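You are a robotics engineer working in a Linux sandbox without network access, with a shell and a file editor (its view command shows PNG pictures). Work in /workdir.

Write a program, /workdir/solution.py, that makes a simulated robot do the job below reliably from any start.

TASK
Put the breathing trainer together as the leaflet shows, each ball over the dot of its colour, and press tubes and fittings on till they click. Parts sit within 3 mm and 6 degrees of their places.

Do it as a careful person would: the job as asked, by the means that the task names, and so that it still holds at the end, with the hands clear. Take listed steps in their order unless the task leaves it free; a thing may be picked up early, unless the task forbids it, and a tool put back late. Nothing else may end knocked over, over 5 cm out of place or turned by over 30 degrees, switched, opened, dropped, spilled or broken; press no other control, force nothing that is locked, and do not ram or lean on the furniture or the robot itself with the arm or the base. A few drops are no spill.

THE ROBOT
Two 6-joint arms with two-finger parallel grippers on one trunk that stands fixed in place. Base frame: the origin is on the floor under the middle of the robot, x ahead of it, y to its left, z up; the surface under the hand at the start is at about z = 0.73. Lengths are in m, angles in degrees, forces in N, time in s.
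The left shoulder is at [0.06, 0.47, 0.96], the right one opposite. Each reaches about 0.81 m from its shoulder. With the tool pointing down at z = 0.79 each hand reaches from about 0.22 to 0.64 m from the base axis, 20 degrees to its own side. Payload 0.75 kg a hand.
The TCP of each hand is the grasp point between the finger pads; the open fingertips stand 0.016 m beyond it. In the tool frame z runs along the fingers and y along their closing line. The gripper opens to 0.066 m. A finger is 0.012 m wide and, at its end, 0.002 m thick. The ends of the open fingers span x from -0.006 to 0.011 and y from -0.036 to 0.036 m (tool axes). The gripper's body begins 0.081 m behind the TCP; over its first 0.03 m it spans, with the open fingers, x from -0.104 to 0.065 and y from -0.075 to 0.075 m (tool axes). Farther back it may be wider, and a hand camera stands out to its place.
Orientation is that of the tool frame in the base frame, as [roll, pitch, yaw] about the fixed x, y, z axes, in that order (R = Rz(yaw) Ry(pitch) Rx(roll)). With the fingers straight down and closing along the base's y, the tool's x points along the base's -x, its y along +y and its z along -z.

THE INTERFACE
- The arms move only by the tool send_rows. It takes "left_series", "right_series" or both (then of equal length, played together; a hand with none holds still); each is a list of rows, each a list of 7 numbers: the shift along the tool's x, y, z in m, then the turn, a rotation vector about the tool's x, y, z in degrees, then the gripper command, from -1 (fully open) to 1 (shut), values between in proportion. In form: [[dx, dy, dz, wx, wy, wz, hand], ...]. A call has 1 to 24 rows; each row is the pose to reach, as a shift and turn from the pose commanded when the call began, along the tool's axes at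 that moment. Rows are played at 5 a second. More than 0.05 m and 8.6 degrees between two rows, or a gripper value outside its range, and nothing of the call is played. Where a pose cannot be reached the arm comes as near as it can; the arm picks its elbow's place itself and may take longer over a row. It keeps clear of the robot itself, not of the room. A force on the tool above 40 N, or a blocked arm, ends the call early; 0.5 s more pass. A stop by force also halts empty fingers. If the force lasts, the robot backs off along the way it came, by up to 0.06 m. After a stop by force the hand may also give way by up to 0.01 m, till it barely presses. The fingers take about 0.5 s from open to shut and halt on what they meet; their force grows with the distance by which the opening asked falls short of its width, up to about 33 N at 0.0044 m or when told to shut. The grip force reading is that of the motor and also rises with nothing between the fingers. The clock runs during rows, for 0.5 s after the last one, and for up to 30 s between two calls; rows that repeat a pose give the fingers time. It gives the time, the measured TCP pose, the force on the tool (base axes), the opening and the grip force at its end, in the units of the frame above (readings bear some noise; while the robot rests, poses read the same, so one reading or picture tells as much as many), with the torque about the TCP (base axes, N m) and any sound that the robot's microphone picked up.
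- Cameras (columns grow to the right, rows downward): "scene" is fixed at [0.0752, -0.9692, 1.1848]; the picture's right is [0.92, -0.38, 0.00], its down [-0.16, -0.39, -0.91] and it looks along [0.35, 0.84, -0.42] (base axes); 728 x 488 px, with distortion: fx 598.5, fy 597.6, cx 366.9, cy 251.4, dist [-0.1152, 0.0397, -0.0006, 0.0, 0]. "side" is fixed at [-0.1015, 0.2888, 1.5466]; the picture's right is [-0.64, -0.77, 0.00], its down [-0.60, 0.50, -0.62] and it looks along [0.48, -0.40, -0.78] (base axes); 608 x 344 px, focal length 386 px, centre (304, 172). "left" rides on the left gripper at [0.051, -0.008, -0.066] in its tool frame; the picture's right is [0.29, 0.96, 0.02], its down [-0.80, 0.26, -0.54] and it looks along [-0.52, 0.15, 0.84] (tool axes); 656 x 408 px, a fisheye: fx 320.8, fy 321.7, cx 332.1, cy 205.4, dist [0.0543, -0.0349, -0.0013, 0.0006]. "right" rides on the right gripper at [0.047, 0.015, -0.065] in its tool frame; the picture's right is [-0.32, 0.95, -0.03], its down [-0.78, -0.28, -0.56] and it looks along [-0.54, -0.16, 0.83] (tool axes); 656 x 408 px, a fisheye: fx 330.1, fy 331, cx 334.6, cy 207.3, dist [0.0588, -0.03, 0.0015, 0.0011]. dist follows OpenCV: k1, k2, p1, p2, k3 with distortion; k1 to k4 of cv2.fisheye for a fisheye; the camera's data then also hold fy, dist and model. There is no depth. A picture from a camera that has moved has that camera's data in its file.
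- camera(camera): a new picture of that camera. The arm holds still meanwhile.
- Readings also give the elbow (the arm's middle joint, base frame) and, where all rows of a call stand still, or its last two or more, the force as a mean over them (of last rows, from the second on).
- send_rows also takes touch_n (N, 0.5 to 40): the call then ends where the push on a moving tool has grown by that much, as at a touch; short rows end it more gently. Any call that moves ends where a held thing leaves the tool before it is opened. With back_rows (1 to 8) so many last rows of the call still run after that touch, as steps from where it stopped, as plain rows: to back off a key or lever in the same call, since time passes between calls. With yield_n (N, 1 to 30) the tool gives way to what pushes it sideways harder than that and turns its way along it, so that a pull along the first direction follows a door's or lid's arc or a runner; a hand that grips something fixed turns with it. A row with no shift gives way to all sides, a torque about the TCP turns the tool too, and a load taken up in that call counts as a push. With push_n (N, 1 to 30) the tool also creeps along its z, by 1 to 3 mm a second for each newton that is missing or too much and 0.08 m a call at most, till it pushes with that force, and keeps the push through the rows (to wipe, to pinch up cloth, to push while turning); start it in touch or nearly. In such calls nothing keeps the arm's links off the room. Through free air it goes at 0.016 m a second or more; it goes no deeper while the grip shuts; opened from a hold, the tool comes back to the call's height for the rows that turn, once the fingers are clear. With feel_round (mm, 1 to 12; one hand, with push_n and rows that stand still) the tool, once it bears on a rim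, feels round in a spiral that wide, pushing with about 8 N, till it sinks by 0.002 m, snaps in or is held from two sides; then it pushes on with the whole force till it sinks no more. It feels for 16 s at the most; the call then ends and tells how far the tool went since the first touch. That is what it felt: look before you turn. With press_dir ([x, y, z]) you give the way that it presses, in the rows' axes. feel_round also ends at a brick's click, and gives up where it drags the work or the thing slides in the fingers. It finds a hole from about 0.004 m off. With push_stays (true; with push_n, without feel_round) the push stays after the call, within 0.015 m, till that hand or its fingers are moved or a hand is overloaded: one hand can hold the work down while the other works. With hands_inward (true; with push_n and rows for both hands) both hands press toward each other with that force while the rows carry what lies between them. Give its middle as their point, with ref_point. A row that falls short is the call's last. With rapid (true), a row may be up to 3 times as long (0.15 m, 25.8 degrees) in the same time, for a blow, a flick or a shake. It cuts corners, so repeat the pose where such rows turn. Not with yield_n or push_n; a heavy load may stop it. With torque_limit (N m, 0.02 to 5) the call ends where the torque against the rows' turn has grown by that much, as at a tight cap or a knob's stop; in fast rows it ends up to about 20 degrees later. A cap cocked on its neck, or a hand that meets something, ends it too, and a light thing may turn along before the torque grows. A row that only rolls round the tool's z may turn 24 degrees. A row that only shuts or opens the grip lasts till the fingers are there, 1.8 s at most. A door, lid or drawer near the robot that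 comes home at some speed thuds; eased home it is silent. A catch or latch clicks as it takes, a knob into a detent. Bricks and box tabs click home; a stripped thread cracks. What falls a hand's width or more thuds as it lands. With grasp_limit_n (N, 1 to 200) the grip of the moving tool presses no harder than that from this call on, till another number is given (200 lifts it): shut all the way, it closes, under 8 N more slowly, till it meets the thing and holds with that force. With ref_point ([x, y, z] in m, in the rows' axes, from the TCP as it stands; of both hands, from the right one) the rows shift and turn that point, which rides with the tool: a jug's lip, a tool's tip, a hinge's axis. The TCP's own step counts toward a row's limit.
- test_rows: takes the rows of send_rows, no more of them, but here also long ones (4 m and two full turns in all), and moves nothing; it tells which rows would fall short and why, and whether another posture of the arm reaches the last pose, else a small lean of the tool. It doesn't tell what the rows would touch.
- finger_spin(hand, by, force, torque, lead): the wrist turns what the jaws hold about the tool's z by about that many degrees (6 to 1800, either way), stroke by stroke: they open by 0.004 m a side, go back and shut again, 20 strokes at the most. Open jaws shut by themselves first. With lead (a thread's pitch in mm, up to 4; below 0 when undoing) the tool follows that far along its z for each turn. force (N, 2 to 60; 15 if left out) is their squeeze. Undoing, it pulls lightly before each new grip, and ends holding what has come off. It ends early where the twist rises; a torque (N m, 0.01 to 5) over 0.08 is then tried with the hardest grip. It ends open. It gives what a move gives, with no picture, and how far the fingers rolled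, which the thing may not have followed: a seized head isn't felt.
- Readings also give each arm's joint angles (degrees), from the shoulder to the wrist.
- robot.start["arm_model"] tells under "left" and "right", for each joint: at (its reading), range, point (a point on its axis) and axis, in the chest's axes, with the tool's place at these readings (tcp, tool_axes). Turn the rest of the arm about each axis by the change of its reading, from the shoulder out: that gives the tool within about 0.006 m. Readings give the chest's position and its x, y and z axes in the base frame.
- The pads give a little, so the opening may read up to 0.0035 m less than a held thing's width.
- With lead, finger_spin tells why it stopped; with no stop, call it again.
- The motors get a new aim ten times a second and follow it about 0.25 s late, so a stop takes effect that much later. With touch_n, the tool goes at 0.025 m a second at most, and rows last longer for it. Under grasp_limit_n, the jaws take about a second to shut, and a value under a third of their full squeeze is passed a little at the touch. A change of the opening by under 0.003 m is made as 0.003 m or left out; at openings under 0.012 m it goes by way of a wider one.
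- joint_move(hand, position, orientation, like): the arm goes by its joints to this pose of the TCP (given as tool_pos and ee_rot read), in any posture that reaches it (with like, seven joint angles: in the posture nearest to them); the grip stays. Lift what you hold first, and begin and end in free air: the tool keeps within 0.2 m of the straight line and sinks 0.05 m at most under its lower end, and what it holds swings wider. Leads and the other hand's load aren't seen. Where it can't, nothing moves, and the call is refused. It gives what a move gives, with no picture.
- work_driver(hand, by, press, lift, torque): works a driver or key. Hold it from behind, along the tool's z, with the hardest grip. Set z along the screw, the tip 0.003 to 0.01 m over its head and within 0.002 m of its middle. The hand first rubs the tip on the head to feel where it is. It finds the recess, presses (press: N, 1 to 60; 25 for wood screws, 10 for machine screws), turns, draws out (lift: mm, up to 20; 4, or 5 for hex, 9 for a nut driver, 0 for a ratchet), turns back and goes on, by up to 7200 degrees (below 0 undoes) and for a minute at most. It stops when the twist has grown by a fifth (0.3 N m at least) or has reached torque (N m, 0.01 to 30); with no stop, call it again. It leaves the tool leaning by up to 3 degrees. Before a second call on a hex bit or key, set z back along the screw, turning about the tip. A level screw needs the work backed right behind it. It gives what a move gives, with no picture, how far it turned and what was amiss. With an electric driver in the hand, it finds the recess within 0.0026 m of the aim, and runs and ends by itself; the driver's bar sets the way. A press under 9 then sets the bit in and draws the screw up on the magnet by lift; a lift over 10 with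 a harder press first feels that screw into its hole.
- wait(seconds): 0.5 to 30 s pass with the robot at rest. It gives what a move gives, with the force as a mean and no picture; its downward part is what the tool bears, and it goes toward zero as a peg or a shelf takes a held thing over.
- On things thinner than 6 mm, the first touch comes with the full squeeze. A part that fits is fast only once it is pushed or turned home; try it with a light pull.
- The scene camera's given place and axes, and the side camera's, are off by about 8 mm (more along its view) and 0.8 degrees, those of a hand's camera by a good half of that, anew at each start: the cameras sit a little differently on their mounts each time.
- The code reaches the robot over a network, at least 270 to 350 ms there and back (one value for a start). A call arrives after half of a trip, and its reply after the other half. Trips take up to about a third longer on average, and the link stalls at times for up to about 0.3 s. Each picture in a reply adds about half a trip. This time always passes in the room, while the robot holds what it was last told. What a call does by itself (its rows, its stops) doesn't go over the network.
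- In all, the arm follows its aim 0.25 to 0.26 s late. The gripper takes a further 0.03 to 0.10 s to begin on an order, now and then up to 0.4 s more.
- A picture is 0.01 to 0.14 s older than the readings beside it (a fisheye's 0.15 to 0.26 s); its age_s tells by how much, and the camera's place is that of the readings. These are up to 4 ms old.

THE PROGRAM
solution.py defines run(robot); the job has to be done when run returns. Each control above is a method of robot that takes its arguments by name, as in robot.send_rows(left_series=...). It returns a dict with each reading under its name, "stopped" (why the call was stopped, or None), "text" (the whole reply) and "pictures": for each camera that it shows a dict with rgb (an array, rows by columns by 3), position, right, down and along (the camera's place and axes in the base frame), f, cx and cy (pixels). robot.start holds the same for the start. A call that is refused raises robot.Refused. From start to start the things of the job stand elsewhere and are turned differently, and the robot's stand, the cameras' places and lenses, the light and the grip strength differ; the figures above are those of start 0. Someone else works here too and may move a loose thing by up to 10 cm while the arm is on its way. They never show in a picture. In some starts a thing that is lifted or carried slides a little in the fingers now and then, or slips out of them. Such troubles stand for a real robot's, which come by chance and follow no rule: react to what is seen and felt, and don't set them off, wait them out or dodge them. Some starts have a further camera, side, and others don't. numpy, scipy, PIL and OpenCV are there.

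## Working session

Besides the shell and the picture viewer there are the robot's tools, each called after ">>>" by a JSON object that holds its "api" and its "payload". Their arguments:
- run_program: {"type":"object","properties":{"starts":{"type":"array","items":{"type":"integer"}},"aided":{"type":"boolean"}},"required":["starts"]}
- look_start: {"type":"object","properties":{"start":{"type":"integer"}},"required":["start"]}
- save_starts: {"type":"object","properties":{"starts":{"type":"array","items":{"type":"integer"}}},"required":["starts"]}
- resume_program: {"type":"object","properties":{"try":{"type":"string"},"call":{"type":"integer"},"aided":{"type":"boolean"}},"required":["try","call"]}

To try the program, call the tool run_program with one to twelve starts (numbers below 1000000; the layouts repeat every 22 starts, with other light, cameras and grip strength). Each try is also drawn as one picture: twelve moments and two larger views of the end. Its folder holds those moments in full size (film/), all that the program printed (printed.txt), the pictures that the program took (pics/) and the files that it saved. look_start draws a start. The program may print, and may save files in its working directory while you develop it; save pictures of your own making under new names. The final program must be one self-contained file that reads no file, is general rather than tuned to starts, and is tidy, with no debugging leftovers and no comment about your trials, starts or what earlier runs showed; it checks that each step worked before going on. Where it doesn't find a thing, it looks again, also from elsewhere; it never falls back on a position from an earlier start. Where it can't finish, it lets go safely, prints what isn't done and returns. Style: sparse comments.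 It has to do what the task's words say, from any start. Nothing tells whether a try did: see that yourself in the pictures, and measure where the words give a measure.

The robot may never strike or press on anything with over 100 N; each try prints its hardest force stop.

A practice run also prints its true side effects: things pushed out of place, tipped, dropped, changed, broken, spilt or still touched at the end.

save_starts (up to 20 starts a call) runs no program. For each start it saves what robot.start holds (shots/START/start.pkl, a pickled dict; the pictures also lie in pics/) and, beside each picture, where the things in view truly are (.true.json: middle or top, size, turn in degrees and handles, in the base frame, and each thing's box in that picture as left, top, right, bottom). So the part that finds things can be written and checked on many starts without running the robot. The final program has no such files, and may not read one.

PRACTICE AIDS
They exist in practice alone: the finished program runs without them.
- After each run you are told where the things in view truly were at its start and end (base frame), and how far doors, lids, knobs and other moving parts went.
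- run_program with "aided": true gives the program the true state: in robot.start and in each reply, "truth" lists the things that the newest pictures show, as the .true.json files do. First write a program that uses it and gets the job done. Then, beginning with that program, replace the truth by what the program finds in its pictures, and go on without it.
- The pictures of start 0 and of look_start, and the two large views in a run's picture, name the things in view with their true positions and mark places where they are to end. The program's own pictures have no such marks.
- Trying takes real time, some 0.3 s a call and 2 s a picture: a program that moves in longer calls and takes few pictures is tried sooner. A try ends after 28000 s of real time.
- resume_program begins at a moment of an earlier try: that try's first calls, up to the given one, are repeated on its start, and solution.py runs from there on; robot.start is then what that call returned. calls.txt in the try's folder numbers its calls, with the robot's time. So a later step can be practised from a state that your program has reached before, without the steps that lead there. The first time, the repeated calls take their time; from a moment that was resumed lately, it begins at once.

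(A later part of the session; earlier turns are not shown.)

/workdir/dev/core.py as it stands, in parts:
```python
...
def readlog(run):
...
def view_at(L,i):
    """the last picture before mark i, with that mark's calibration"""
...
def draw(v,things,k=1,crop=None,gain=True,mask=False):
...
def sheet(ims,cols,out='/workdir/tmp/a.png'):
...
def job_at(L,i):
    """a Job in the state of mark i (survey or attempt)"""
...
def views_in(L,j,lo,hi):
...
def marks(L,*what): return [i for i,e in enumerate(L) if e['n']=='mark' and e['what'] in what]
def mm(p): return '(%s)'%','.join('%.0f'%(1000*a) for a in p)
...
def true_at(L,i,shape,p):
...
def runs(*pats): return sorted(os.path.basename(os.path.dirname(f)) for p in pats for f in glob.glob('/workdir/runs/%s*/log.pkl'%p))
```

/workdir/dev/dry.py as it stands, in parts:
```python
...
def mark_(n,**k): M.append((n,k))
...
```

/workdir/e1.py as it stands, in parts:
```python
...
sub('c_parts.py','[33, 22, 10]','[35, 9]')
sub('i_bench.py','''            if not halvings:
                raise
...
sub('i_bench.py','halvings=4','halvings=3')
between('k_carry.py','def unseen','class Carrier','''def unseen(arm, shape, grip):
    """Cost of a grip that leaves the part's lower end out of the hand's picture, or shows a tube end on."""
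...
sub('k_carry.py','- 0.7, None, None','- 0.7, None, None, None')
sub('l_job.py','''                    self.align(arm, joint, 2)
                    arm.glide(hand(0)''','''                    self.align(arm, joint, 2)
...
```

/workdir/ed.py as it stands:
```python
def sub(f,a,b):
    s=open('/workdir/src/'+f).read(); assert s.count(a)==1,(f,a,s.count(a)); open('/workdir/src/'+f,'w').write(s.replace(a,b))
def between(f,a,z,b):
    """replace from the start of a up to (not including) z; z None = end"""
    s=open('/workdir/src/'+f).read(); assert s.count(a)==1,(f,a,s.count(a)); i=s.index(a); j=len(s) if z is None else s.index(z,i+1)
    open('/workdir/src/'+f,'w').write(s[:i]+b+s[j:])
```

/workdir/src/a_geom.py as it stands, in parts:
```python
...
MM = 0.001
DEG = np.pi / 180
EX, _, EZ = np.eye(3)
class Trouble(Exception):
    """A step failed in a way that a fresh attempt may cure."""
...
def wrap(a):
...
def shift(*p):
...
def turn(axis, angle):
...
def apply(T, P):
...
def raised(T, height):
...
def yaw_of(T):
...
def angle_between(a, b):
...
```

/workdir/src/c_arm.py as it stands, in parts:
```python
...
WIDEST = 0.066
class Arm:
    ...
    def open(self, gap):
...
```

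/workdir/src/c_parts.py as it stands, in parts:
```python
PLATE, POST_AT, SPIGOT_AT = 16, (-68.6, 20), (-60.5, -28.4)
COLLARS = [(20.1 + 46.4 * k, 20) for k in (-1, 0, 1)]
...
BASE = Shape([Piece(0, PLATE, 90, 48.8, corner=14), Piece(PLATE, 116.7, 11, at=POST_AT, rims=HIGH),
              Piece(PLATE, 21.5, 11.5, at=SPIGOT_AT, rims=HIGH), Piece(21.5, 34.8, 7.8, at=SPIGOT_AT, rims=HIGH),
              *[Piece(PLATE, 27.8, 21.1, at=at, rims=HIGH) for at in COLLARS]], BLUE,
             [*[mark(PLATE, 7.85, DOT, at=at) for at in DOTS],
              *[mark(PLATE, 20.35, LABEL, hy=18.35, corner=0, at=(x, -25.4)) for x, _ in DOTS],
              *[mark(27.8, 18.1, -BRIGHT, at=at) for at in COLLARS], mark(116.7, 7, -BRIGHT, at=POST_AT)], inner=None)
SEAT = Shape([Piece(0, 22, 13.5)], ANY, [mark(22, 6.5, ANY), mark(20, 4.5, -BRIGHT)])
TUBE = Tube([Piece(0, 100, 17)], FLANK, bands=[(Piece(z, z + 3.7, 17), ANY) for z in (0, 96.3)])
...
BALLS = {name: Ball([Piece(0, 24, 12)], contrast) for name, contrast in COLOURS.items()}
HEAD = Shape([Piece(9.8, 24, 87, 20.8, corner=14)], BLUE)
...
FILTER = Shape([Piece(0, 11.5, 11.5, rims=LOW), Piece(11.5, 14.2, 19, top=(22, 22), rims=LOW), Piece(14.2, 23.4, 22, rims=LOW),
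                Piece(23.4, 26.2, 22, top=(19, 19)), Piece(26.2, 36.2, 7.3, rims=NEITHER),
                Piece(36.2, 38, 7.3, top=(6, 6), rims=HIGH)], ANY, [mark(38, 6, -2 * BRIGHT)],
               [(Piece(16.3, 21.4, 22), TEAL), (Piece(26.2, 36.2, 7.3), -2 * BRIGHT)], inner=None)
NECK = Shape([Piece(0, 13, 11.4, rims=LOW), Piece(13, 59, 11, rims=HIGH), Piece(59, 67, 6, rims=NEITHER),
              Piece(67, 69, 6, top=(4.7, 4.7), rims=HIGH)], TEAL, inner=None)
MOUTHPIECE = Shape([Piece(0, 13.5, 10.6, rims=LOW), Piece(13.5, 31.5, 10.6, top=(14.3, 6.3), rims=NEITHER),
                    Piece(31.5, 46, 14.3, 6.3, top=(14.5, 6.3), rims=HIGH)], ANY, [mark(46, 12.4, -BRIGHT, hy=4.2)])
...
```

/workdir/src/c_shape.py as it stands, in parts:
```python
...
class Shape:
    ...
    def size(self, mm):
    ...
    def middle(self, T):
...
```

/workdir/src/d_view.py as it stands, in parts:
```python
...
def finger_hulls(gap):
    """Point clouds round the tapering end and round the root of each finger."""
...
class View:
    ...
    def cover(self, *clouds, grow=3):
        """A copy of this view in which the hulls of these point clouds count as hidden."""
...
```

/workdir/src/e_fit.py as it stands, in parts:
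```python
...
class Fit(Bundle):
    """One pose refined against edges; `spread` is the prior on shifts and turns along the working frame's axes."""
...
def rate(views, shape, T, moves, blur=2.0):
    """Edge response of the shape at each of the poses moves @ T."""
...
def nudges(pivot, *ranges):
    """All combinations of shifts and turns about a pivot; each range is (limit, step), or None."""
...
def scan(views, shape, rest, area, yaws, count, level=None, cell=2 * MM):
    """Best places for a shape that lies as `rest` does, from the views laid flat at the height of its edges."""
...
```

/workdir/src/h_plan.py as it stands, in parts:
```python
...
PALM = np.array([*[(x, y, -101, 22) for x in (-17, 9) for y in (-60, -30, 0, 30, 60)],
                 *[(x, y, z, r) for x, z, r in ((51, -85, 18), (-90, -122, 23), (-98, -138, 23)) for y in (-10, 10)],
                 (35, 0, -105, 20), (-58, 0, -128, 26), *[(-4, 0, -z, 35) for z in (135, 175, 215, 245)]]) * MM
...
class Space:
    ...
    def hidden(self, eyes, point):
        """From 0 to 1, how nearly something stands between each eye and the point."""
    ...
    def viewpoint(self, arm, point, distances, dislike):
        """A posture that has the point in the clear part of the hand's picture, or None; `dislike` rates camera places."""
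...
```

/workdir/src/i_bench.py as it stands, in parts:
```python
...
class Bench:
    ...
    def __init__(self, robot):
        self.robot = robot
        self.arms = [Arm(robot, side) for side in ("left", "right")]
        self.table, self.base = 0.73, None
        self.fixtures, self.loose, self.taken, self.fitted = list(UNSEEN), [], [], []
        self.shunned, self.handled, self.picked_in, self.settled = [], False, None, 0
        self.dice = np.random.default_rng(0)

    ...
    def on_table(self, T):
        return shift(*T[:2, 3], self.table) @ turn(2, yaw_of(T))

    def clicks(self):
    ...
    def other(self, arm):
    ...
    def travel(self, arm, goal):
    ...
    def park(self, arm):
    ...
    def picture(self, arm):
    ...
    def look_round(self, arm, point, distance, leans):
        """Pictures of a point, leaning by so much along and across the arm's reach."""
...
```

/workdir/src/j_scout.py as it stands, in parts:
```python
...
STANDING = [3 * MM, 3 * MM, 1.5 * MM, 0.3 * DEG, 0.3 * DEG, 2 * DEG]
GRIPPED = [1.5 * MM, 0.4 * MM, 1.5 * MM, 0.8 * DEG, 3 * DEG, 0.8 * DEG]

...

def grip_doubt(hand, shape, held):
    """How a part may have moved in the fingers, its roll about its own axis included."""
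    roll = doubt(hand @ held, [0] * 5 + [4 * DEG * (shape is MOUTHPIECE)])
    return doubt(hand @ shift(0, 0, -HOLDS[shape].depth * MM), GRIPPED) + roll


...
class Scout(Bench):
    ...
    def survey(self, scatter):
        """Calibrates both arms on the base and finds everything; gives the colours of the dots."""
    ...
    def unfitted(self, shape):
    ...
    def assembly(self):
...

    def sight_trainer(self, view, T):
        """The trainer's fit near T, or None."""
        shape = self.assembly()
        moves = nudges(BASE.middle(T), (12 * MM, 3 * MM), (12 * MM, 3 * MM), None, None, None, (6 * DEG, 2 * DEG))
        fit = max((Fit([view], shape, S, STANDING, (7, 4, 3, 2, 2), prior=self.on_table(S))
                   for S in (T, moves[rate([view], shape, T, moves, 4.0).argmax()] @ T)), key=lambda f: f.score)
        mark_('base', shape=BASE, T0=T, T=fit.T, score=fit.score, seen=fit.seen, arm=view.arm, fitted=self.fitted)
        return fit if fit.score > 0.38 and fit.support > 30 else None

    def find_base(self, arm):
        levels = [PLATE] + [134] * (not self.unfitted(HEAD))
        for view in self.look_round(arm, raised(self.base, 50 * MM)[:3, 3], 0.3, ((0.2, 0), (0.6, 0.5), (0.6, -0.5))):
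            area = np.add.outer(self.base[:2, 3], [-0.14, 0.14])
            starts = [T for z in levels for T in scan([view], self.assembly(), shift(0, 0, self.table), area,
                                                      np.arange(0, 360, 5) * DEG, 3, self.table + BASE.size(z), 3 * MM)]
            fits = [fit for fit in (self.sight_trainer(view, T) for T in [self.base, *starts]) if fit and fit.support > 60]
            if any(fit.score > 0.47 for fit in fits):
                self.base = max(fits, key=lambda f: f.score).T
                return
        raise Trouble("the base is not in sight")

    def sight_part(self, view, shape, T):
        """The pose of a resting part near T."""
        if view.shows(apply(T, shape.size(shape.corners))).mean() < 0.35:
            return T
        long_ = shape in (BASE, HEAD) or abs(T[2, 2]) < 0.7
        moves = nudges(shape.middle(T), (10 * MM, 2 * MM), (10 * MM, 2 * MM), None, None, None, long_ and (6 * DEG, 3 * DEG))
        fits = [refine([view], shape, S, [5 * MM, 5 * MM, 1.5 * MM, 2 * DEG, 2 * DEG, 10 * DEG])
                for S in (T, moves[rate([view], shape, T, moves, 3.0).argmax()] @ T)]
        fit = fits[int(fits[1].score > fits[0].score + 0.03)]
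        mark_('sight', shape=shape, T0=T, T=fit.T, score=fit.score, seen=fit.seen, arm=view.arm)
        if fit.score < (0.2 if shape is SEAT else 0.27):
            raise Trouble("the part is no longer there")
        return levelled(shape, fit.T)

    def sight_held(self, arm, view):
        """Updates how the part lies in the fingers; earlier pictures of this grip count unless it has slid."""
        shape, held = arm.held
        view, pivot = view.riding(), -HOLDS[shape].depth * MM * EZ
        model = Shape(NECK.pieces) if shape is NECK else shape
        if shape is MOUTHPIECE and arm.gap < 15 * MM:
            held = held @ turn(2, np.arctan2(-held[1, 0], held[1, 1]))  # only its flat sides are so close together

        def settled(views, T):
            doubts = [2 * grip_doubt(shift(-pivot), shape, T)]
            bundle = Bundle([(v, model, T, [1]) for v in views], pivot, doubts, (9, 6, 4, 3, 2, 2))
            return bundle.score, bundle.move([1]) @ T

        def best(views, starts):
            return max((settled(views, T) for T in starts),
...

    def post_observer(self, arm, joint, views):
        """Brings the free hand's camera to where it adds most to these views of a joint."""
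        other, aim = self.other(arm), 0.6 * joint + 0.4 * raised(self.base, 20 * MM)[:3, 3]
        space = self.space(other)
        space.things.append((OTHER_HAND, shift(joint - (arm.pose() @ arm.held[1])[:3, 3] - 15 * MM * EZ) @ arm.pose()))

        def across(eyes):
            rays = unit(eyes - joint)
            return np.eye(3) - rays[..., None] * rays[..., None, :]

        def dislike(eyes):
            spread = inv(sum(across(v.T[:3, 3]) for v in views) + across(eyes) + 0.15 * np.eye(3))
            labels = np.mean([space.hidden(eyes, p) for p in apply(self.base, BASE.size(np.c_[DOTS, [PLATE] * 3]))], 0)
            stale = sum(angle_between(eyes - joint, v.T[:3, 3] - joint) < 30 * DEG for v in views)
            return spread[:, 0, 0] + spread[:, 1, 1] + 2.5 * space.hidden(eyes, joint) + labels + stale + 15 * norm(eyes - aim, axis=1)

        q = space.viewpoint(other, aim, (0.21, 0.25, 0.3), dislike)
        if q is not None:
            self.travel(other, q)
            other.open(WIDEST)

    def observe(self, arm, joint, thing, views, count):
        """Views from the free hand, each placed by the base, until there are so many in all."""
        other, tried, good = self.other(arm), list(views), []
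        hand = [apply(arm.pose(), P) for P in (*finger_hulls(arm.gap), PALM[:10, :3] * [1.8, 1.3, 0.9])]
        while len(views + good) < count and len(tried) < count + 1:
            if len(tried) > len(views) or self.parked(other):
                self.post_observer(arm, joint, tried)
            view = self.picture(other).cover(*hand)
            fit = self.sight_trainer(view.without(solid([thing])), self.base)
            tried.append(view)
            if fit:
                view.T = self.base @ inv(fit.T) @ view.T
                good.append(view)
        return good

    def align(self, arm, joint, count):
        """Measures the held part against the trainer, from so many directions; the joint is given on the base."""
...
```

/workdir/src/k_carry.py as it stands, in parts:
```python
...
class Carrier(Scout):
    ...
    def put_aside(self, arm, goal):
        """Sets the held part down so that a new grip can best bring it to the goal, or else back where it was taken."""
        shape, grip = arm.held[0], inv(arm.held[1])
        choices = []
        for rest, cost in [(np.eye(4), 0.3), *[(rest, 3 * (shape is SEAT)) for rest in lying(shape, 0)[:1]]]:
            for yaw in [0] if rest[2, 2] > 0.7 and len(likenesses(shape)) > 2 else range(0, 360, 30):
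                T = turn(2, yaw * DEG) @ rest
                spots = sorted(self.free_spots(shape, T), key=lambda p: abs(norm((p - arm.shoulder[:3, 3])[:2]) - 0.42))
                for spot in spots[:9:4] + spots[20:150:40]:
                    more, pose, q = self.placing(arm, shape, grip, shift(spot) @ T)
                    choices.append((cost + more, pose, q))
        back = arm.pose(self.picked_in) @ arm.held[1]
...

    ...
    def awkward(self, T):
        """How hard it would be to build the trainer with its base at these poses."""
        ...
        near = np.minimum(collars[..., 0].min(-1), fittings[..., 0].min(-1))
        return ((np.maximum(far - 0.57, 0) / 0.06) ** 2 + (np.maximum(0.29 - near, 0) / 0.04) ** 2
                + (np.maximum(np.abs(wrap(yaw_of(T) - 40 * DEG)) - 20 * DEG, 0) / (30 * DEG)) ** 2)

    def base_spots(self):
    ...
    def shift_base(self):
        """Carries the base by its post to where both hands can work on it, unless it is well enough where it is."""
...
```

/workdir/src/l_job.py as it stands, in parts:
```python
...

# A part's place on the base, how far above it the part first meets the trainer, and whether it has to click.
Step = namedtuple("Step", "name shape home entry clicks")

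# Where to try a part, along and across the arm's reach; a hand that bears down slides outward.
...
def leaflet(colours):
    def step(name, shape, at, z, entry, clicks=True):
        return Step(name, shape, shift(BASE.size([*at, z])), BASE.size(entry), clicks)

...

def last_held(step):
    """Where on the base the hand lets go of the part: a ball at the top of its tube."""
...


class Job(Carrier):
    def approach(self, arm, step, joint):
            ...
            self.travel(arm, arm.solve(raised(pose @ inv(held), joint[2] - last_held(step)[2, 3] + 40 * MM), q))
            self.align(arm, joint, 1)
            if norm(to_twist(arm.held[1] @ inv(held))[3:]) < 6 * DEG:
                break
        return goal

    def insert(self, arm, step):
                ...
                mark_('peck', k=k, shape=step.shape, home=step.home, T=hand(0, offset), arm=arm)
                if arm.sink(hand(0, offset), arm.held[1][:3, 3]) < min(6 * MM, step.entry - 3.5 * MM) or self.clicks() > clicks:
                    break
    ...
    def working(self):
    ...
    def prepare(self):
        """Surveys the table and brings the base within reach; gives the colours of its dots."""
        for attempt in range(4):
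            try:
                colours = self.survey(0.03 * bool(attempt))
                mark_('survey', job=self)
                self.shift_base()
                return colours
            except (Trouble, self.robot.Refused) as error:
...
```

View /workdir/tmp/a.png

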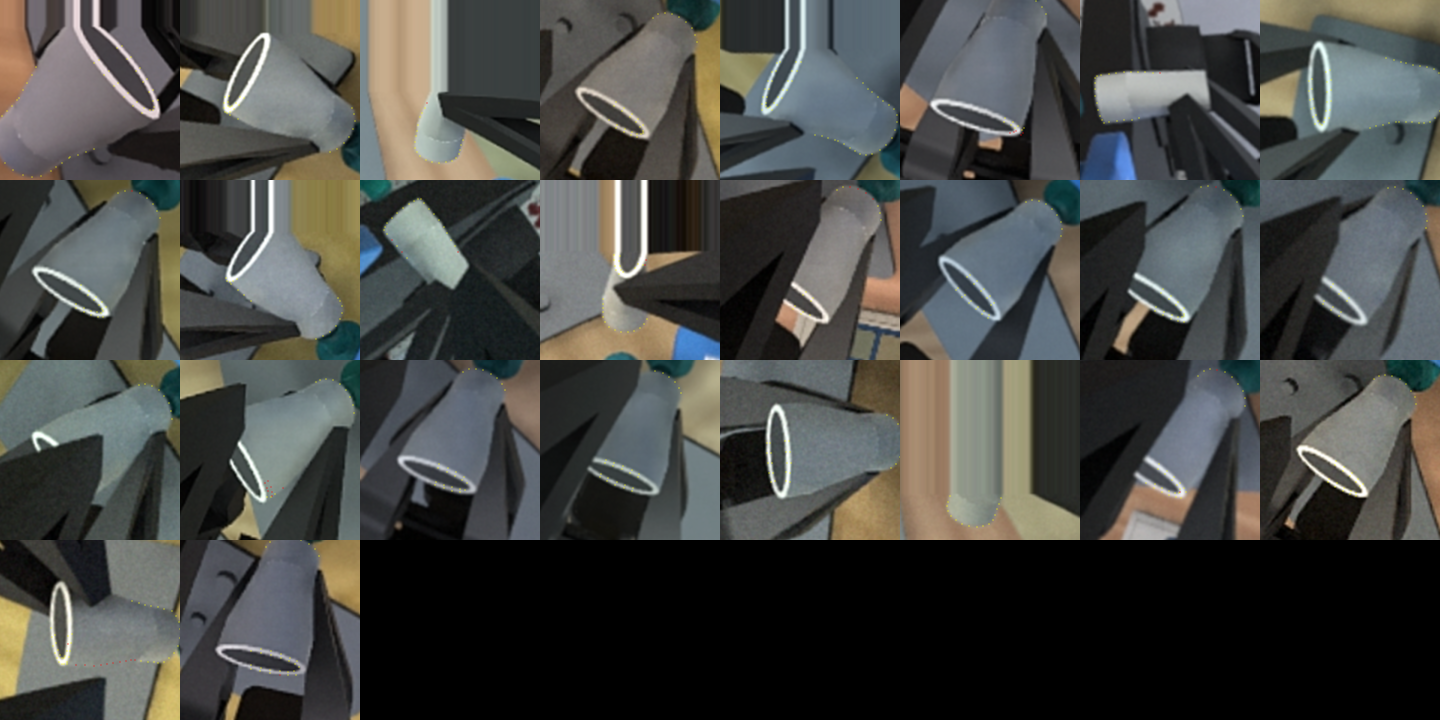

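```bash
cd /workdir; cat > e_.py <<'E'
from ed import *
sub('l_job.py','''# A part's place on the base, how far above it the part first meets the trainer, and whether it has to click.
Step = namedtuple("Step", "name shape home entry clicks")
''','''# A part's place on the base, the heights above it at which the part meets the trainer and is surely on, and if it clicks.
Step = namedtuple("Step", "name shape home entry snug clicks")
''')
between('l_job.py','    def step(name, shape, at, z, entry, clicks=True):','def last_held','''    def step(name, shape, at, z, entry, snug, clicks=True):
        return Step(name, shape, shift(BASE.size([*at, z])), BASE.size(entry), snug * MM, clicks)

    return [*[step(f"seat for the {name} ball", SEAT, at, 18, 8, 4.2, False) for name, at in zip(colours, COLLARS)],
            *[step(f"tube for the {name} ball", TUBE, at, 18, 22, 6) for name, at in zip(colours, COLLARS)],
            *[step(f"{name} ball", BALLS[name], at, 37.7, 79, 0, False) for name, at in zip(colours, COLLARS)],
            step("head", HEAD, (-1.2, 20), 110, 9, 5.2), step("filter", FILTER, SPIGOT_AT, 26, 9, 5.2),
            step("neck", NECK, SPIGOT_AT, 52.8, 11.3, 6), step("mouthpiece", MOUTHPIECE, SPIGOT_AT, 111.8, 10, 8)]


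''')
sub('l_job.py','< min(6 * MM, step.entry - 3.5 * MM) or','< step.snug or')
sub('l_job.py','''            self.align(arm, joint, 1)
            if norm(to_twist''','''            if step.shape is MOUTHPIECE:
                self.sight_slot(arm)
            self.align(arm, joint, 1)
            if norm(to_twist''')
between('l_job.py','        for attempt in range(4):\n            try:\n                colours','                return colours','''        colours = None
        for attempt in range(6):
            try:
                if colours and attempt != 3:
                    self.find_base(self.working())
                else:
                    colours = self.survey(0.03 * bool(attempt))
                mark_('survey', job=self)
                self.shift_base()
''')
sub('i_bench.py','''        self.table, self.base = 0.73, None
''','''        self.table, self.base, self.stance = 0.73, None, np.eye(4)
''')
sub('i_bench.py','''        return shift(*T[:2, 3], self.table) @ turn(2, yaw_of(T))
''','''        return shift(*T[:2, 3], self.table) @ turn(2, yaw_of(T)) @ self.stance
''')
sub('j_scout.py','''GRIPPED =''','''PROPPED = [4 * MM, 4 * MM, 4 * MM, 4 * DEG, 4 * DEG, 3 * DEG]
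GRIPPED =''')
sub('j_scout.py','def sight_trainer(self, view, T):','def sight_trainer(self, view, T, spread=STANDING):')
sub('j_scout.py','Fit([view], shape, S, STANDING, (7, 4, 3, 2, 2)','Fit([view], shape, S, spread, (7, 4, 3, 2, 2)')
between('j_scout.py','    def find_base','    def sight_part','''    def find_base(self, arm):
        """Finds the base near where it was: level, or else propped up on something."""
        levels, area = [PLATE] + [134] * (not self.unfitted(HEAD)), np.add.outer(self.base[:2, 3], [-0.14, 0.14])
        views = self.look_round(arm, raised(self.base, 50 * MM)[:3, 3], 0.3, ((0.2, 0), (0.6, 0.5), (0.6, -0.5)))
        self.stance = np.eye(4)
        for spread, views in zip((STANDING, PROPPED), itertools.tee(views)):
            for view in views:
                starts = [T for z in levels for T in scan([view], self.assembly(), shift(0, 0, self.table), area,
                                                          np.arange(0, 360, 5) * DEG, 3, self.table + BASE.size(z), 3 * MM)]
                fits = [self.sight_trainer(view, T, spread) for T in [self.base, *starts]]
                fits = [fit for fit in fits if fit and fit.support > 60 and fit.score > 0.47]
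                if fits:
                    self.base = max(fits, key=lambda f: f.score).T
                    if spread is PROPPED:
                        self.stance = inv(self.on_table(self.base)) @ self.base
                    return
        raise Trouble("the base is not in sight")

''')
sub('j_scout.py','''        other, tried, good = self.other(arm), list(views), []
        hand = [apply(arm.pose(), P) for P in (*finger_hulls(arm.gap), PALM[:10, :3] * [1.8, 1.3, 0.9])]
''','''        other, tried, good = self.other(arm), list(views), []
''')
sub('j_scout.py','view = self.picture(other).cover(*hand)','view = self.picture(other).cover(*hand_hulls(arm))')
sub('j_scout.py','''def grip_doubt(''','''def hand_hulls(arm):
    return [apply(arm.pose(), P) for P in (*finger_hulls(arm.gap), PALM[:10, :3] * [1.8, 1.3, 0.9])]


def grip_doubt(''')
sub('j_scout.py','''    def post_observer(''','''    def sight_slot(self, arm):
        """Updates the held mouthpiece's turn about its axis, which only the free hand can see."""
        other, (shape, held) = self.other(arm), arm.held
        pose, space = arm.pose() @ held, self.space(other)
        slot = apply(pose, shape.size(shape.height) * EZ)
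        q = space.viewpoint(other, slot, (0.14, 0.17, 0.2), lambda eyes: angle_between(eyes - slot, EZ) + 3 * space.hidden(eyes, slot))
        if q is None:
            return
        self.travel(other, q)
        other.open(WIDEST)
        view = self.picture(other).cover(*hand_hulls(arm))
        moves = nudges(slot, (9 * MM, MM), (9 * MM, MM), None, None, None, None)
        fit = max((Fit([view], shape, moves[rate([view], shape, T, moves).argmax()] @ T, [3 * MM] * 3 + [3 * DEG, 3 * DEG, 8 * DEG])
                   for T in pose @ turn(2, np.arange(-80, 91, 10) * DEG)), key=lambda f: f.score)
        mark_('slot', shape=shape, T0=pose, T=fit.T, score=fit.score, seen=fit.seen, arm=other)
        if fit.score > 0.45:
            arm.held, arm.looks = (shape, held @ turn(2, yaw_of(inv(pose) @ fit.T))), []
        self.park(other)

    def post_observer(''')
sub('k_carry.py','''        return ((np.maximum(far - 0.57, 0) / 0.06) ** 2 + (np.maximum(0.29 - near, 0) / 0.04) ** 2
''','''        return ((np.maximum(far - 0.57, 0) / 0.06) ** 2 + (np.maximum(0.29 - near, 0) / 0.04) ** 2
                + (angle_between(T[..., :3, 2], EZ) / (2 * DEG)) ** 2
''')
E
python e_.py; grep -n "stance" src/*.py; cat dev/rep.py; cat dev/rs.py; cat src/f_calib.py | sed -n 1,114p
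```

```text
src/c_shape.py:47:    def distance(self, P):
src/c_shape.py:86:    def distance(self, P):
src/c_shape.py:87:        return self.size(np.min([p.distance(P / self.size(1)) for p in self.pieces], 0))
src/c_shape.py:91:        return (self.distance(self.size(P[:, None] + way[:, None] * steps[:, None])) < -0.1 * MM).any(1)
src/c_shape.py:173:            P, m, contrast = (a[::3 if isinstance(shape, Tube) else 1] for a in shape.edges(eye - at))
src/c_shape.py:177:                if place is not at and not isinstance(other, Tube):
src/c_shape.py:180:                    seen[np.nonzero(near)[0][other.distance(rays[near] - place) < 0.3 * MM]] = False
src/d_view.py:4:# A finger's extent in x and y at some distances behind its tip, in mm.
src/g_find.py:106:    if isinstance(shape, Ball):
src/g_find.py:132:    return other.distance(apply(inv(pose), spine)).min() < 4 * MM
src/h_plan.py:65:            d[near] = np.minimum(d[near], shape.distance(apply(inv(pose), P[near])) - r[near])
src/h_plan.py:84:    def viewpoint(self, arm, point, distances, dislike):
src/h_plan.py:86:        round_, lean, far = (a.ravel() for a in np.meshgrid(np.arange(0, 360, 20) * DEG, np.arange(3, 65, 10) * DEG, distances))
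src/h_plan.py:149:    if isinstance(shape, Ball):
src/i_bench.py:11:        self.table, self.base, self.stance = 0.73, None, np.eye(4)
src/i_bench.py:23:        return shift(*T[:2, 3], self.table) @ turn(2, yaw_of(T)) @ self.stance
src/i_bench.py:73:        """Pictures of (point, distance, direction) sights, one by one, as far as the arm can get them."""
src/i_bench.py:75:        for point, distance, way in sights:
src/i_bench.py:76:            q = self.space(arm).viewpoint(arm, point, distance, lambda eyes: 3 * angle_between(point - eyes, np.array(way)))
src/i_bench.py:82:    def look_round(self, arm, point, distance, leans):
src/i_bench.py:84:        return self.look(arm, [(point, distance, arm.outward(point, *lean) - EZ) for lean in leans])
src/j_scout.py:19:    def distance(shape, T):
src/j_scout.py:21:    return view.without([other for other in solid(others) if distance(*other) < distance(*thing)])
src/j_scout.py:101:        self.stance = np.eye(4)
src/j_scout.py:111:                        self.stance = inv(self.on_table(self.base)) @ self.base
src/j_scout.py:168:            arm.held = shape, shift(shape.middle(T) - shape.middle(held)) @ held if isinstance(shape, Ball) else T
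src/j_scout.py:258:        if isinstance(shape, Ball):
src/l_job.py:25:    return raised(step.home, step.entry * isinstance(step.shape, Ball))
src/l_job.py:57:        if isinstance(step.shape, Ball):
# python rep.py RUN [kinds|all|brief] [lo hi]
from core import *
np.set_printoptions(precision=1)
def tw(A,B,sh): return '%s %s'%((sh.middle(A)-sh.middle(B))*1000,to_twist(A@inv(B))[3:]/DEG)
def mm(p): return '(%s)'%','.join('%.0f'%(1000*a) for a in p)
def pose(n,T): return '%s%s t%d y%d'%(n,mm(shape_of(n).middle(T)),angle_between(T[:3,2],EZ)/DEG,(yaw_of(T) if T[2,2]>.7 else np.arctan2(T[1,2],T[0,2]))/DEG)
L=readlog(sys.argv[1]); want=sys.argv[2].split(',') if len(sys.argv)>2 and sys.argv[2]!='all' else None; lo,hi=map(int,sys.argv[3:5]) if len(sys.argv)>4 else (0,1e9)
known=[]
for i,e in enumerate(L):
    tr=e.get('r',{}).get('truth'); out=[]
    for t in [t for t in tr or [] if 'tilt' in t]:
        if not any(o['name']==t['name'] and norm(np.subtract(o['centre'],t['centre']))<.003 and abs(o['tilt']-t['tilt'])<4 for o in known):
            out.append('%s%s t%d y%d'%(t['name'].split()[-1] if 'ball' not in t['name'][1:] else t['name'].split()[0],mm(t['centre']),t['tilt'],t['yaw'])); known.append(t)
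    if not lo<=i<=hi: continue
    if out and want and 'truth' in want: print(i,'  TRUTH',e['n'],' '.join(out))
    if want and 'calls' in want and e['n']!='mark' and 'r' in e and 't' in e['r']:
        s=e['kw'].get('hand') or ('left' if 'left_series' in e['kw'] else 'right' if 'right_series' in e['kw'] else None)
        if s: print(i,'  ',e['n'],s[0],mm(e['r'][s+'_tool_pos']),'gap %.1f'%(e['r'][s+'_finger_gap']*1000),np.array(e['r'][s+'_ft_force']),e['r'].get('heard') or '')
    if 'refused' in e: print(i,'REFUSED',e['refused'][:150])
    if e.get('r',{}).get('stopped'): print(i,'STOPPED',e['r']['stopped'][:90])
    if e.get('r',{}).get('heard') and 'snap' not in str(e['r']['heard']): print(i,'HEARD',e['r']['heard'])
    if e['n']!='mark': continue
    w=e['what']; Shape.scale=e.get('scale',1)
    if want and w not in want and 'marks' not in want and not (w=='attempt' and e['attempt']) and w!='note': continue
    if w in('sight','base','held','home'): print(i,w,e['side'][0],e['shape'],'%.2f'%e['score'],e.get('seen',''),tw(e['T'],e['T0'],shape_of(e['shape'])),pose(e['shape'],e['T']) if w=='sight' else '')
    elif w=='joint': print(i,w,e['side'][0],e['shape'],tw(e['T'],e['T0'],shape_of(e['shape'])),' '.join('%d/%d'%tuple(t) for t in e['tally']))
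    elif w=='down': print(i,w,(e['pose']-e['T'])[:3,3]*1000,'lean %d'%(angle_between(e['pose'][:3,2],-EZ)/DEG))
    elif w=='shut': print(i,w,'%.1f'%(e['gap']*1000))
    elif w in('peck','stuck','sunk','let'): print(i,w,e['k'],e['shape'],(e['pose']-e['T'])[:3,3]*1000,'lean %d'%(angle_between(e['pose'][:3,2],-EZ)/DEG))
    elif w=='force': print(i,w,e['F'],e['force'],e['off']*1000,e['clicks'])
    elif w=='attempt': print(i,w,e['name'],e['attempt'],e['problem'],e.get('where',''))
    elif w=='stock': print(i,w,'; '.join(pose(*t) for t in e['loose']))
    elif w=='survey': print(i,w,pose('BASE',e['base']),'table %.4f scale %.3f'%(e['table'],e['scale']))
    elif w=='shift': print(i,w,'%.1f %.1f'%(e['now'],e['then']),e['T'] is not None and pose('BASE',e['T']))
    elif w=='note': print(i,w,e['text'])
    elif w in('choose','aside'): print(i,w,'%.1f'%e['cost'])
from core import *
import base64
L=readlog(sys.argv[1]); i=int(sys.argv[2]); m=dict(L[i]); assert 'things' in m
if len(sys.argv)>3: m['count']=int(sys.argv[3])
s=L[0]['r']; m['start']=dict(arm_model=s['arm_model'],pictures={k:dict(p,rgb=None) for k,p in s['pictures'].items()}); m['start']['chest position']=s['chest position']
print(L[0]['run'],'call',sum(e['n']!='mark' and 'refused' not in e for e in L[1:i]))
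open('/workdir/dev/state.py','w').write('\nimport base64, pickle\nSTATE = pickle.loads(base64.b64decode(%r))\n'%base64.b64encode(pickle.dumps(m)))

# ---------------------------------------------------------------- calibration

class Fingers(Shape):
    """The three straight edges of each fingertip's silhouette, with the fingers open."""
    CORNERS = np.array([[11.4, 15.5, -32.3], [5, 0.55, 0.8], [-4.8, 0, -0.7], [-21.5, 4.6, -47.3]])

    def __init__(self, gap):
        self.gap, self.height = gap, 0

    def lines(self, eye):
        for side in (1, -1):
            Q = (self.CORNERS + [0, self.gap / 2 / MM, 0]) * [1, side, 1]
            for a, b, n, margin in zip(Q, Q[1:], (14, 6, 16), (0.07, 0.25, 0.07)):
                P = a + (b - a) * np.linspace(margin, 1 - margin, n)[:, None]
                yield P, unit(b - a), P - Q.mean(0), -BRIGHT / 4

    def edges(self, eye):
        P, m, contrast, _ = self.raw_edges(eye / MM)
        return P * MM, m, contrast


def find_eye(arm, views):
    """Places the camera against the fingertips, from the brightest of several pictures at each pixel."""
    view = views[0].riding(fingers_hide=False)
    view.rgb = np.max([v.rgb for v in views], 0)
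    shape = Fingers(view.gap)
    moves = nudges(np.zeros(3), *[(12 * MM, 2 * MM)] * 3, None, None, None)
    T = moves[rate([view], shape, np.eye(4), moves, blur=5.0).argmax()]
    fit = Fit([view], shape, T, [6 * MM] * 3 + [0.4 * DEG] * 3, (8, 6, 4, 3, 2, 2), prior=np.eye(4))
    if fit.score > 0.3:
        arm.eye = inv(fit.T) @ arm.eye
    return fit


ARM_SPREAD = np.r_[np.array([0.5, 0.7, 0.7, 1.5, 1.5, 1.5]) * DEG, np.array([1e-3, 0.04, 0.1, 0.3, 0.3, 1e-3]) * DEG,
                   [2 * MM] * 3, [0.2 * DEG] * 3, [2 * MM] * 3, [0.3 * DEG] * 3]


def adjust(arms, sightings, epochs):
    """Joint errors, table height and size that make the base stand still within each epoch."""
    _, first, epochs = np.unique(epochs, return_index=True, return_inverse=True)
    seen = np.array([s.seen for s in sightings])
    places = [s.view.T @ s.seen for s in sightings]
    x0 = np.r_[np.zeros(24 * len(arms)), 0.73, 0.965,
               np.ravel([(*places[i][:2, 3], yaw_of(places[i])) for i in first])]
    q = np.array([s.view.q for s in sightings])
    owner = np.array([arms.index(s.view.arm) for s in sightings])
    weights = np.array([s.weights for s in sightings])
    n = 24 * len(arms)

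    def errors(x):
        cameras = np.zeros_like(seen)
        for k, arm in enumerate(arms):
            arm.calibrate(x[24 * k:24 * k + 24] * ARM_SPREAD)
            cameras[owner == k] = arm.pose(q[owner == k]) @ arm.eye
        spots = x[n + 2:].reshape(-1, 3)[epochs]
        expected = inv(cameras) @ shift(np.c_[spots[:, :2], np.full(len(spots), x[n])]) @ turn(2, spots[:, 2])
        miss = np.c_[expected[:, :3, 3] / x[n + 1] - seen[:, :3, 3], to_twist(expected @ inv(seen))[:, 3:]]
        return np.einsum("nij,nj->ni", weights, miss)

    def residuals(x):
        e = errors(x)
        size = (e ** 2).sum(1, keepdims=True) + 1e-9
        return np.r_[(e * np.sqrt(25 * np.log1p(size / 25) / size)).ravel(), x[:n], (x[n] - 0.73) / 0.01, (x[n + 1] - 0.965) / 0.04]

    solution = least_squares(residuals, x0, x_scale="jac", max_nfev=25)
    return 2 * solution.cost, solution.x, norm(errors(solution.x), axis=1)


def calibrate(arms, sightings):
    """Calibrates the arms, allowing for the base having been pushed between two pictures; gives the table's height."""
    epochs = np.array([s.epoch for s in sightings])
    best = adjust(arms, sightings, epochs)
    if (best[2] > 6).sum() > 1 or best[2][-1] > 6:
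        jumps = norm(np.diff([(s.view.T @ s.seen)[:2, 3] for s in sightings], axis=0), axis=1) * (np.diff(epochs) == 0)
        for k in np.argsort(-jumps)[:4]:
            split = epochs + (np.arange(len(epochs)) > k)
            trial = adjust(arms, sightings, split)
            if trial[0] + 30 < best[0]:
                best = (trial[0] + 30, *trial[1:])
                for s, epoch in zip(sightings, split):
                    s.epoch = epoch
    x = best[1]
    for k, arm in enumerate(arms):
        arm.calibrate(x[24 * k:24 * k + 24] * ARM_SPREAD)
    table, Shape.scale = x[24 * len(arms):][:2]
    return table, shift(*x[-3:-1], table) @ turn(2, x[-1])


class Sighting:
    """The base at unit size in one camera's frame, and how far to trust that."""

    def __init__(self, view, fit):
        self.view, self.T, self.epoch = view, fit.T, 0
        self.seen = inv(view.T) @ fit.T
        self.seen[:3, 3] /= Shape.scale
        lever = np.eye(6)
        lever[:3, 3:] = np.cross(np.eye(3), fit.T[:3, 3] - BASE.middle(fit.T)).T
        A = np.kron(np.eye(2), view.T[:3, :3].T) @ lever
        spread = A @ inv(fit.information + np.eye(6)) @ A.T + np.diag(np.square([0.5 * MM] * 3 + [0.12 * DEG] * 3))
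        self.weights = np.linalg.cholesky(inv(spread)).T


def sight_base(view, table):
    """The bare base's fit in one view, or None."""
    starts = scan([view], BASE, shift(0, 0, table), ((0.22, 0.66), (-0.36, 0.2)), np.arange(0, 360, 5) * DEG, 2,
                  table + BASE.size(PLATE), 3 * MM)
    fits = [Fit([view], BASE, T, [20 * MM] * 3 + [5 * DEG] * 3, (9, 6, 4, 3, 2, 2)) for T in starts]
    return max((f for f in fits if f.score > 0.5 and f.support > 70), key=lambda f: f.support, default=None)


def base_sightings(views, table):
    return [Sighting(view, fit) for view, fit in ((view, sight_base(view, table)) for view in views) if fit]
```

```bash
cd /workdir; cat > e_.py <<'E'
from ed import *
sub('l_job.py','if colours and attempt != 3:','if colours:')
E
python e_.py; cd dev; sed -i "s/if w in('sight','base','held','home'):/if w in('sight','base','held','home','slot'):/" rep.py; cat > t54.py <<'E'
from core import *
L=readlog('026_start259'); j=job_at(L,844); vs=views_in(L,j,845,879)
j.look_round=lambda *a: iter(vs)
def mark_(n,**k): print(n,'%.2f'%k['score'],mm(BASE.middle(k['T'])),'%.1f'%(angle_between(k['T'][:3,2],EZ)/DEG))
import core; core.mark_=mark_
j.find_base(j.arms[0]); print(j.stance,j.awkward(j.base))
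for v in vs: j.sight_trainer(v,j.base)
E
OMP_NUM_THREADS=1 python t54.py | tail -16; python rs.py 026_start259 769; cd ..; ./mk.sh state log; python dev/lint.py | tail -3
```

```text
base 0.33 (385,-47,791) 0.8
base 0.10 (452,54,792) 5.2
base 0.22 (404,-19,799) 1.3
base 0.62 (389,-50,797) 4.5
base 0.12 (441,-40,794) 2.8
base 0.11 (381,-1,798) 0.5
base 0.62 (389,-50,797) 4.5
base 0.25 (351,-25,797) 1.8
base 0.23 (381,-47,797) 3.4
[[ 1.    0.   -0.    0.  ]
 [-0.    1.    0.08 -0.  ]
 [ 0.   -0.08  1.    0.  ]
 [ 0.    0.    0.    1.  ]] 5.468269351255286
base 0.64 (389,-50,797) 4.3
base 0.62 (389,-50,797) 4.5
base 0.72 (388,-51,796) 4.3
026_start259 call 526
unused globals {'DOT', '_', 'LABEL', '_time'}
unused attrs {'truth', '__getattr__'}
unknown attrs {'grip', '_replace', 'snug', 'entry', 'name', 'CORNERS', 'shape', 'thing', 'cost', 'STEPS', 'home'}
```

>>> {"api": "resume_program", "payload": {"try": "026_start259", "call": 526, "aided": true}}

```text
start 259: the program ran to its end; ended at 1110 s after 147 calls; force stops 0; side effects: none; picture: runs/027_start259/film.png
truly, at the start (base frame, m): breathing trainer base middle [0.529, -0.038, 0.795], turned -19.0 degrees; ball seat middle [0.487, 0.332, 0.748], turned 9.0 degrees; red ball middle [0.569, 0.302, 0.755], turned -60.0 degrees; ball seat middle [0.429, 0.175, 0.754], turned -20.0 degrees; yellow ball middle [0.391, 0.118, 0.755], turned -58.0 degrees; ball seat middle [0.483, 0.097, 0.748], turned 38.0 degrees; green ball middle [0.452, 0.241, 0.755], turned -116.0 degrees; clear tube middle [0.325, 0.377, 0.754], turned -91.0 degrees; clear tube middle [0.345, 0.243, 0.76], turned 85.0 degrees; clear tube middle [0.623, 0.289, 0.754], turned 2.0 degrees; trainer head middle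 [0.544, -0.355, 0.754], turned 62.0 degrees; round filter middle [0.502, -0.231, 0.762], turned 175.0 degrees; ribbed neck middle [0.391, -0.304, 0.754], turned 142.0 degrees; flat mouthpiece middle [0.337, -0.266, 0.747], turned 130.0 degrees; white tube board middle [0.452, 0.209, 0.744], turned -85.0 degrees; grey fittings board middle [0.497, -0.243, 0.743], turned -100.0 degrees
truly, at the end (base frame, m): breathing trainer base middle [0.389, -0.015, 0.795], turned 49.0 degrees; ball seat middle [0.386, 0.013, 0.766], turned 73.0 degrees; red ball middle [0.357, -0.022, 0.786], turned 78.0 degrees; ball seat middle [0.357, -0.022, 0.766], turned -41.0 degrees; yellow ball middle [0.386, 0.013, 0.786], turned -119.0 degrees; ball seat middle [0.417, 0.047, 0.766], turned 88.0 degrees; green ball middle [0.417, 0.047, 0.786], turned -161.0 degrees; clear tube middle [0.387, 0.012, 0.804], turned -166.0 degrees; clear tube middle [0.357, -0.022, 0.804], turned 109.0 degrees; clear tube middle [0.417, 0.047, 0.804], turned 80.0 degrees; trainer head middle [0.374, -0.002, 0.858], turned 49.0 degrees; round filter middle [0.371, -0.079, 0.782], turned 164.0 degrees; ribbed neck middle [0.371, -0.079, 0.824], turned -101.0 degrees; flat mouthpiece middle [0.372, -0.078, 0.87], turned 52.0 degrees; muslin cloth middle [0.563, 0.452, 0.759], its own corners [[0.583, 0.462, 0.737], [0.558, 0.341, 0.737], [0.637, 0.407, 0.737], [0.554, 0.577, 0.737]], 25% lying open; knurled air nozzle middle [0.619, -0.453, 0.756], turned -134.0 degrees
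The trainer is put together.
```

```bash
cd /workdir/dev; python rep.py 027_start259 marks | cut -c1-150 | grep -v ' base '; cat > t55.py <<'E'
from core import *
ims=[]
for r in sys.argv[1:]:
  for r in runs(r):
    L=readlog(r)
    for i in marks(L,'slot'):
        m=L[i]; v=view_at(L,i); ims.append(draw(v,[(MOUTHPIECE,m['T'])],1.5,220)); t=true_at(L,i,MOUTHPIECE,m['T'][:3,3])
        print(r,i,'%.2f'%m['score'],m['seen'],'before %.0f after %.0f'%tuple(wrap(2*(yaw_of(T)-(t['yaw'] if t else np.nan)*DEG))/2/DEG for T in (m['T0'],m['T'])))
sheet(ims,min(6,len(ims)))
E
python t55.py 027
```

```text
1 attempt mouthpiece 0 None 
2 choose 1.4
9 sight r MOUTHPIECE 0.61 52.0 [-0.2  0.3  0.8] [-0.2  0.3  1.4] MOUTHPIECE(338,-264,745) t90 y39
14 sight r MOUTHPIECE 0.54 50.0 [-0.2 -0.1 -0.3] [-0.1  0.7 -1.5] MOUTHPIECE(338,-264,745) t90 y38
17 down [-0.7  0.9  0.1] lean 30
19 shut 20.0
23 held r MOUTHPIECE 0.53 0.53 [0.1 0.  0. ] [ 0.6 -0.1  0.6] 
31 slot l MOUTHPIECE 0.68 33.0 [-0.1 -0.1  0. ] [ -0.5  -0.7 -34.8] 
35 held r MOUTHPIECE 0.52 0.52 [0.1 0.1 0.3] [ 0.3  1.1 -0.1] 
37 joint r MOUTHPIECE [-0.2  0.1  0.2] [-0.1 -0.2  0. ] 8/11
38 aside inf
45 held r MOUTHPIECE 0.54 0.53 [ 0.1  0.2 -0.6] [ 0.1 -0.6  0. ] 
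50 attempt mouthpiece 1 the place is out of reach with this grip ['insert', 'approach']
95 stock MOUTHPIECE(337,-265,743) t90 y38
96 choose inf
100 sight r MOUTHPIECE 0.72 50.0 [ 0.1 -0.1  1.1] [0.2 0.4 0.5] MOUTHPIECE(337,-265,744) t90 y39
105 sight r MOUTHPIECE 0.74 50.0 [-0.6  0.1  0.6] [ 0.   1.3 -0.1] MOUTHPIECE(337,-265,745) t91 y39
108 down [ 1.4 -0.6 -0.1] lean 16
110 shut 16.4
114 held r MOUTHPIECE 0.43 0.25 [ 3.4 -0.8 -0.1] [-0.8 -0.4 -2.1] 
115 aside inf
120 held r MOUTHPIECE 0.48 0.44 [-0.   0.3 -0.7] [-0.2 -1.5 -0.9] 
122 STOPPED stopped in row 3 (right hand): the force on the tool changed by as much as was asked; the 
125 choose 1.1
130 sight r MOUTHPIECE 0.46 43.0 [ 2.7 -5.9 -0.6] [ 0.5 -0.2  6.1] MOUTHPIECE(340,-275,747) t90 y46
135 sight r MOUTHPIECE 0.39 41.0 [-0.9  0.9 -1.1] [-0.1 -0.   4.2] MOUTHPIECE(339,-274,746) t90 y51
138 down [-0.  -0.7 -0.3] lean 20
140 shut 16.0
144 held r MOUTHPIECE 0.46 0.36 [ 2.5 -0.4  0.4] [ 1.  -6.5 -1.3] 
154 slot l MOUTHPIECE 0.40 38.0 [-3.4  8.7 -0.8] [  2.7  -4.4 -28.3] 
158 held r MOUTHPIECE 0.45 0.43 [-0.2 -0.2  1.9] [-0.3  1.  -1.4] 
160 joint r MOUTHPIECE [ 0.3  0.4 -0.1] [ 0.  -0.2 -0.1] 16/25
164 held r MOUTHPIECE 0.52 0.52 [ 0.1  0.1 -0.5] [-0.3 -0.4 -0.2] 
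170 joint r MOUTHPIECE [-0.2 -0.3  0.1] [ 1.5 -1.5  8.9] 16/23 53/70
173 peck 0 MOUTHPIECE [ 0.2 -0.1 12.7] lean 62
180 sunk 0 MOUTHPIECE [1.9 1.4 5.3] lean 62
182 force 9 [ 0.  -1.4  8.9] [0. 0. 0.] 0
184 force 16 [ 0.4 -1.4 12.5] [ 0.4 -0.1 -0.6] 0
186 force 22 [ 0.9 -0.3 15.8] [ 0.4 -0.7 -1.1] 0
188 force 26 [-0.8 -1.  18. ] [ 0.4 -0.7 -1.2] 0
190 force 30 [ 1.1 -0.2 18.1] [-0.5 -1.2 -4.7] 1
192 let 0 MOUTHPIECE [1.1 0.1 0.6] lean 62
027_start259 31 0.68 33.0 before 32 after -3
027_start259 154 0.40 38.0 before -17 after -46
```

View /workdir/tmp/a.png

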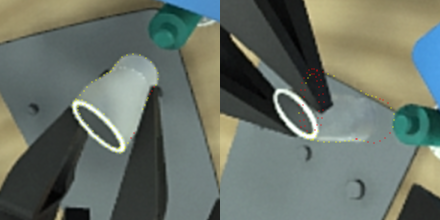

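```bash
cd /workdir; cat > e_.py <<'E'
from ed import *
sub('j_scout.py','''        view = self.picture(other).cover(*hand_hulls(arm))
        moves = nudges(slot''','''        view = self.picture(other)
        moves = nudges(slot''')
sub('j_scout.py','''        other, tried, good = self.other(arm), list(views), []
''','''        other, tried, good = self.other(arm), list(views), []
        hand = [apply(arm.pose(), P) for P in (*finger_hulls(arm.gap), PALM[:10, :3] * [1.8, 1.3, 0.9])]
''')
sub('j_scout.py','view = self.picture(other).cover(*hand_hulls(arm))','view = self.picture(other).cover(*hand)')
between('j_scout.py','def hand_hulls','def grip_doubt','')
sub('k_carry.py','''        shape, grip = arm.held[0], inv(arm.held[1])
        choices = []
''','''        shape, held = arm.held
        if shape is MOUTHPIECE and arm.gap > 15 * MM:
            arm.held = shape, held @ turn(2, np.arctan2(held[1, 1], held[1, 0]))  # if askew, it will roll flat by itself
        grip, choices = inv(arm.held[1]), []
''')
E
python e_.py; cd dev; cat > t56.py <<'E'
from core import *
L=readlog('027_start259'); shape=MOUTHPIECE
for i in marks(L,'slot'):
    m=L[i]; view=view_at(L,i); pose=m['T0']; slot = apply(pose, shape.size(shape.height) * EZ); t=true_at(L,i,MOUTHPIECE,slot)
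    moves = nudges(slot, (9 * MM, MM), (9 * MM, MM), None, None, None, None)
    fits=[Fit([view], shape, moves[rate([view], shape, T, moves).argmax()] @ T, [3 * MM] * 3 + [3 * DEG, 3 * DEG, 8 * DEG]) for T in pose @ turn(2, np.arange(-80, 91, 10) * DEG)]
    print(' '.join('%d:%d'%(100*f.score,wrap(2*(yaw_of(f.T)-t['yaw']*DEG))/2/DEG) for f in fits))
E
python t56.py
```

```text
30:-41 40:-28 68:-4 79:-1 79:-1 79:0 79:0 78:0 52:18 45:26 33:45 24:63 22:69 24:84 21:-87 25:-80 22:-69 19:-57
34:82 37:-88 32:-80 33:-71 36:-57 28:-44 33:-34 34:-30 70:0 71:0 71:0 71:0 31:22 28:36 32:38 30:48 30:58 30:77
```

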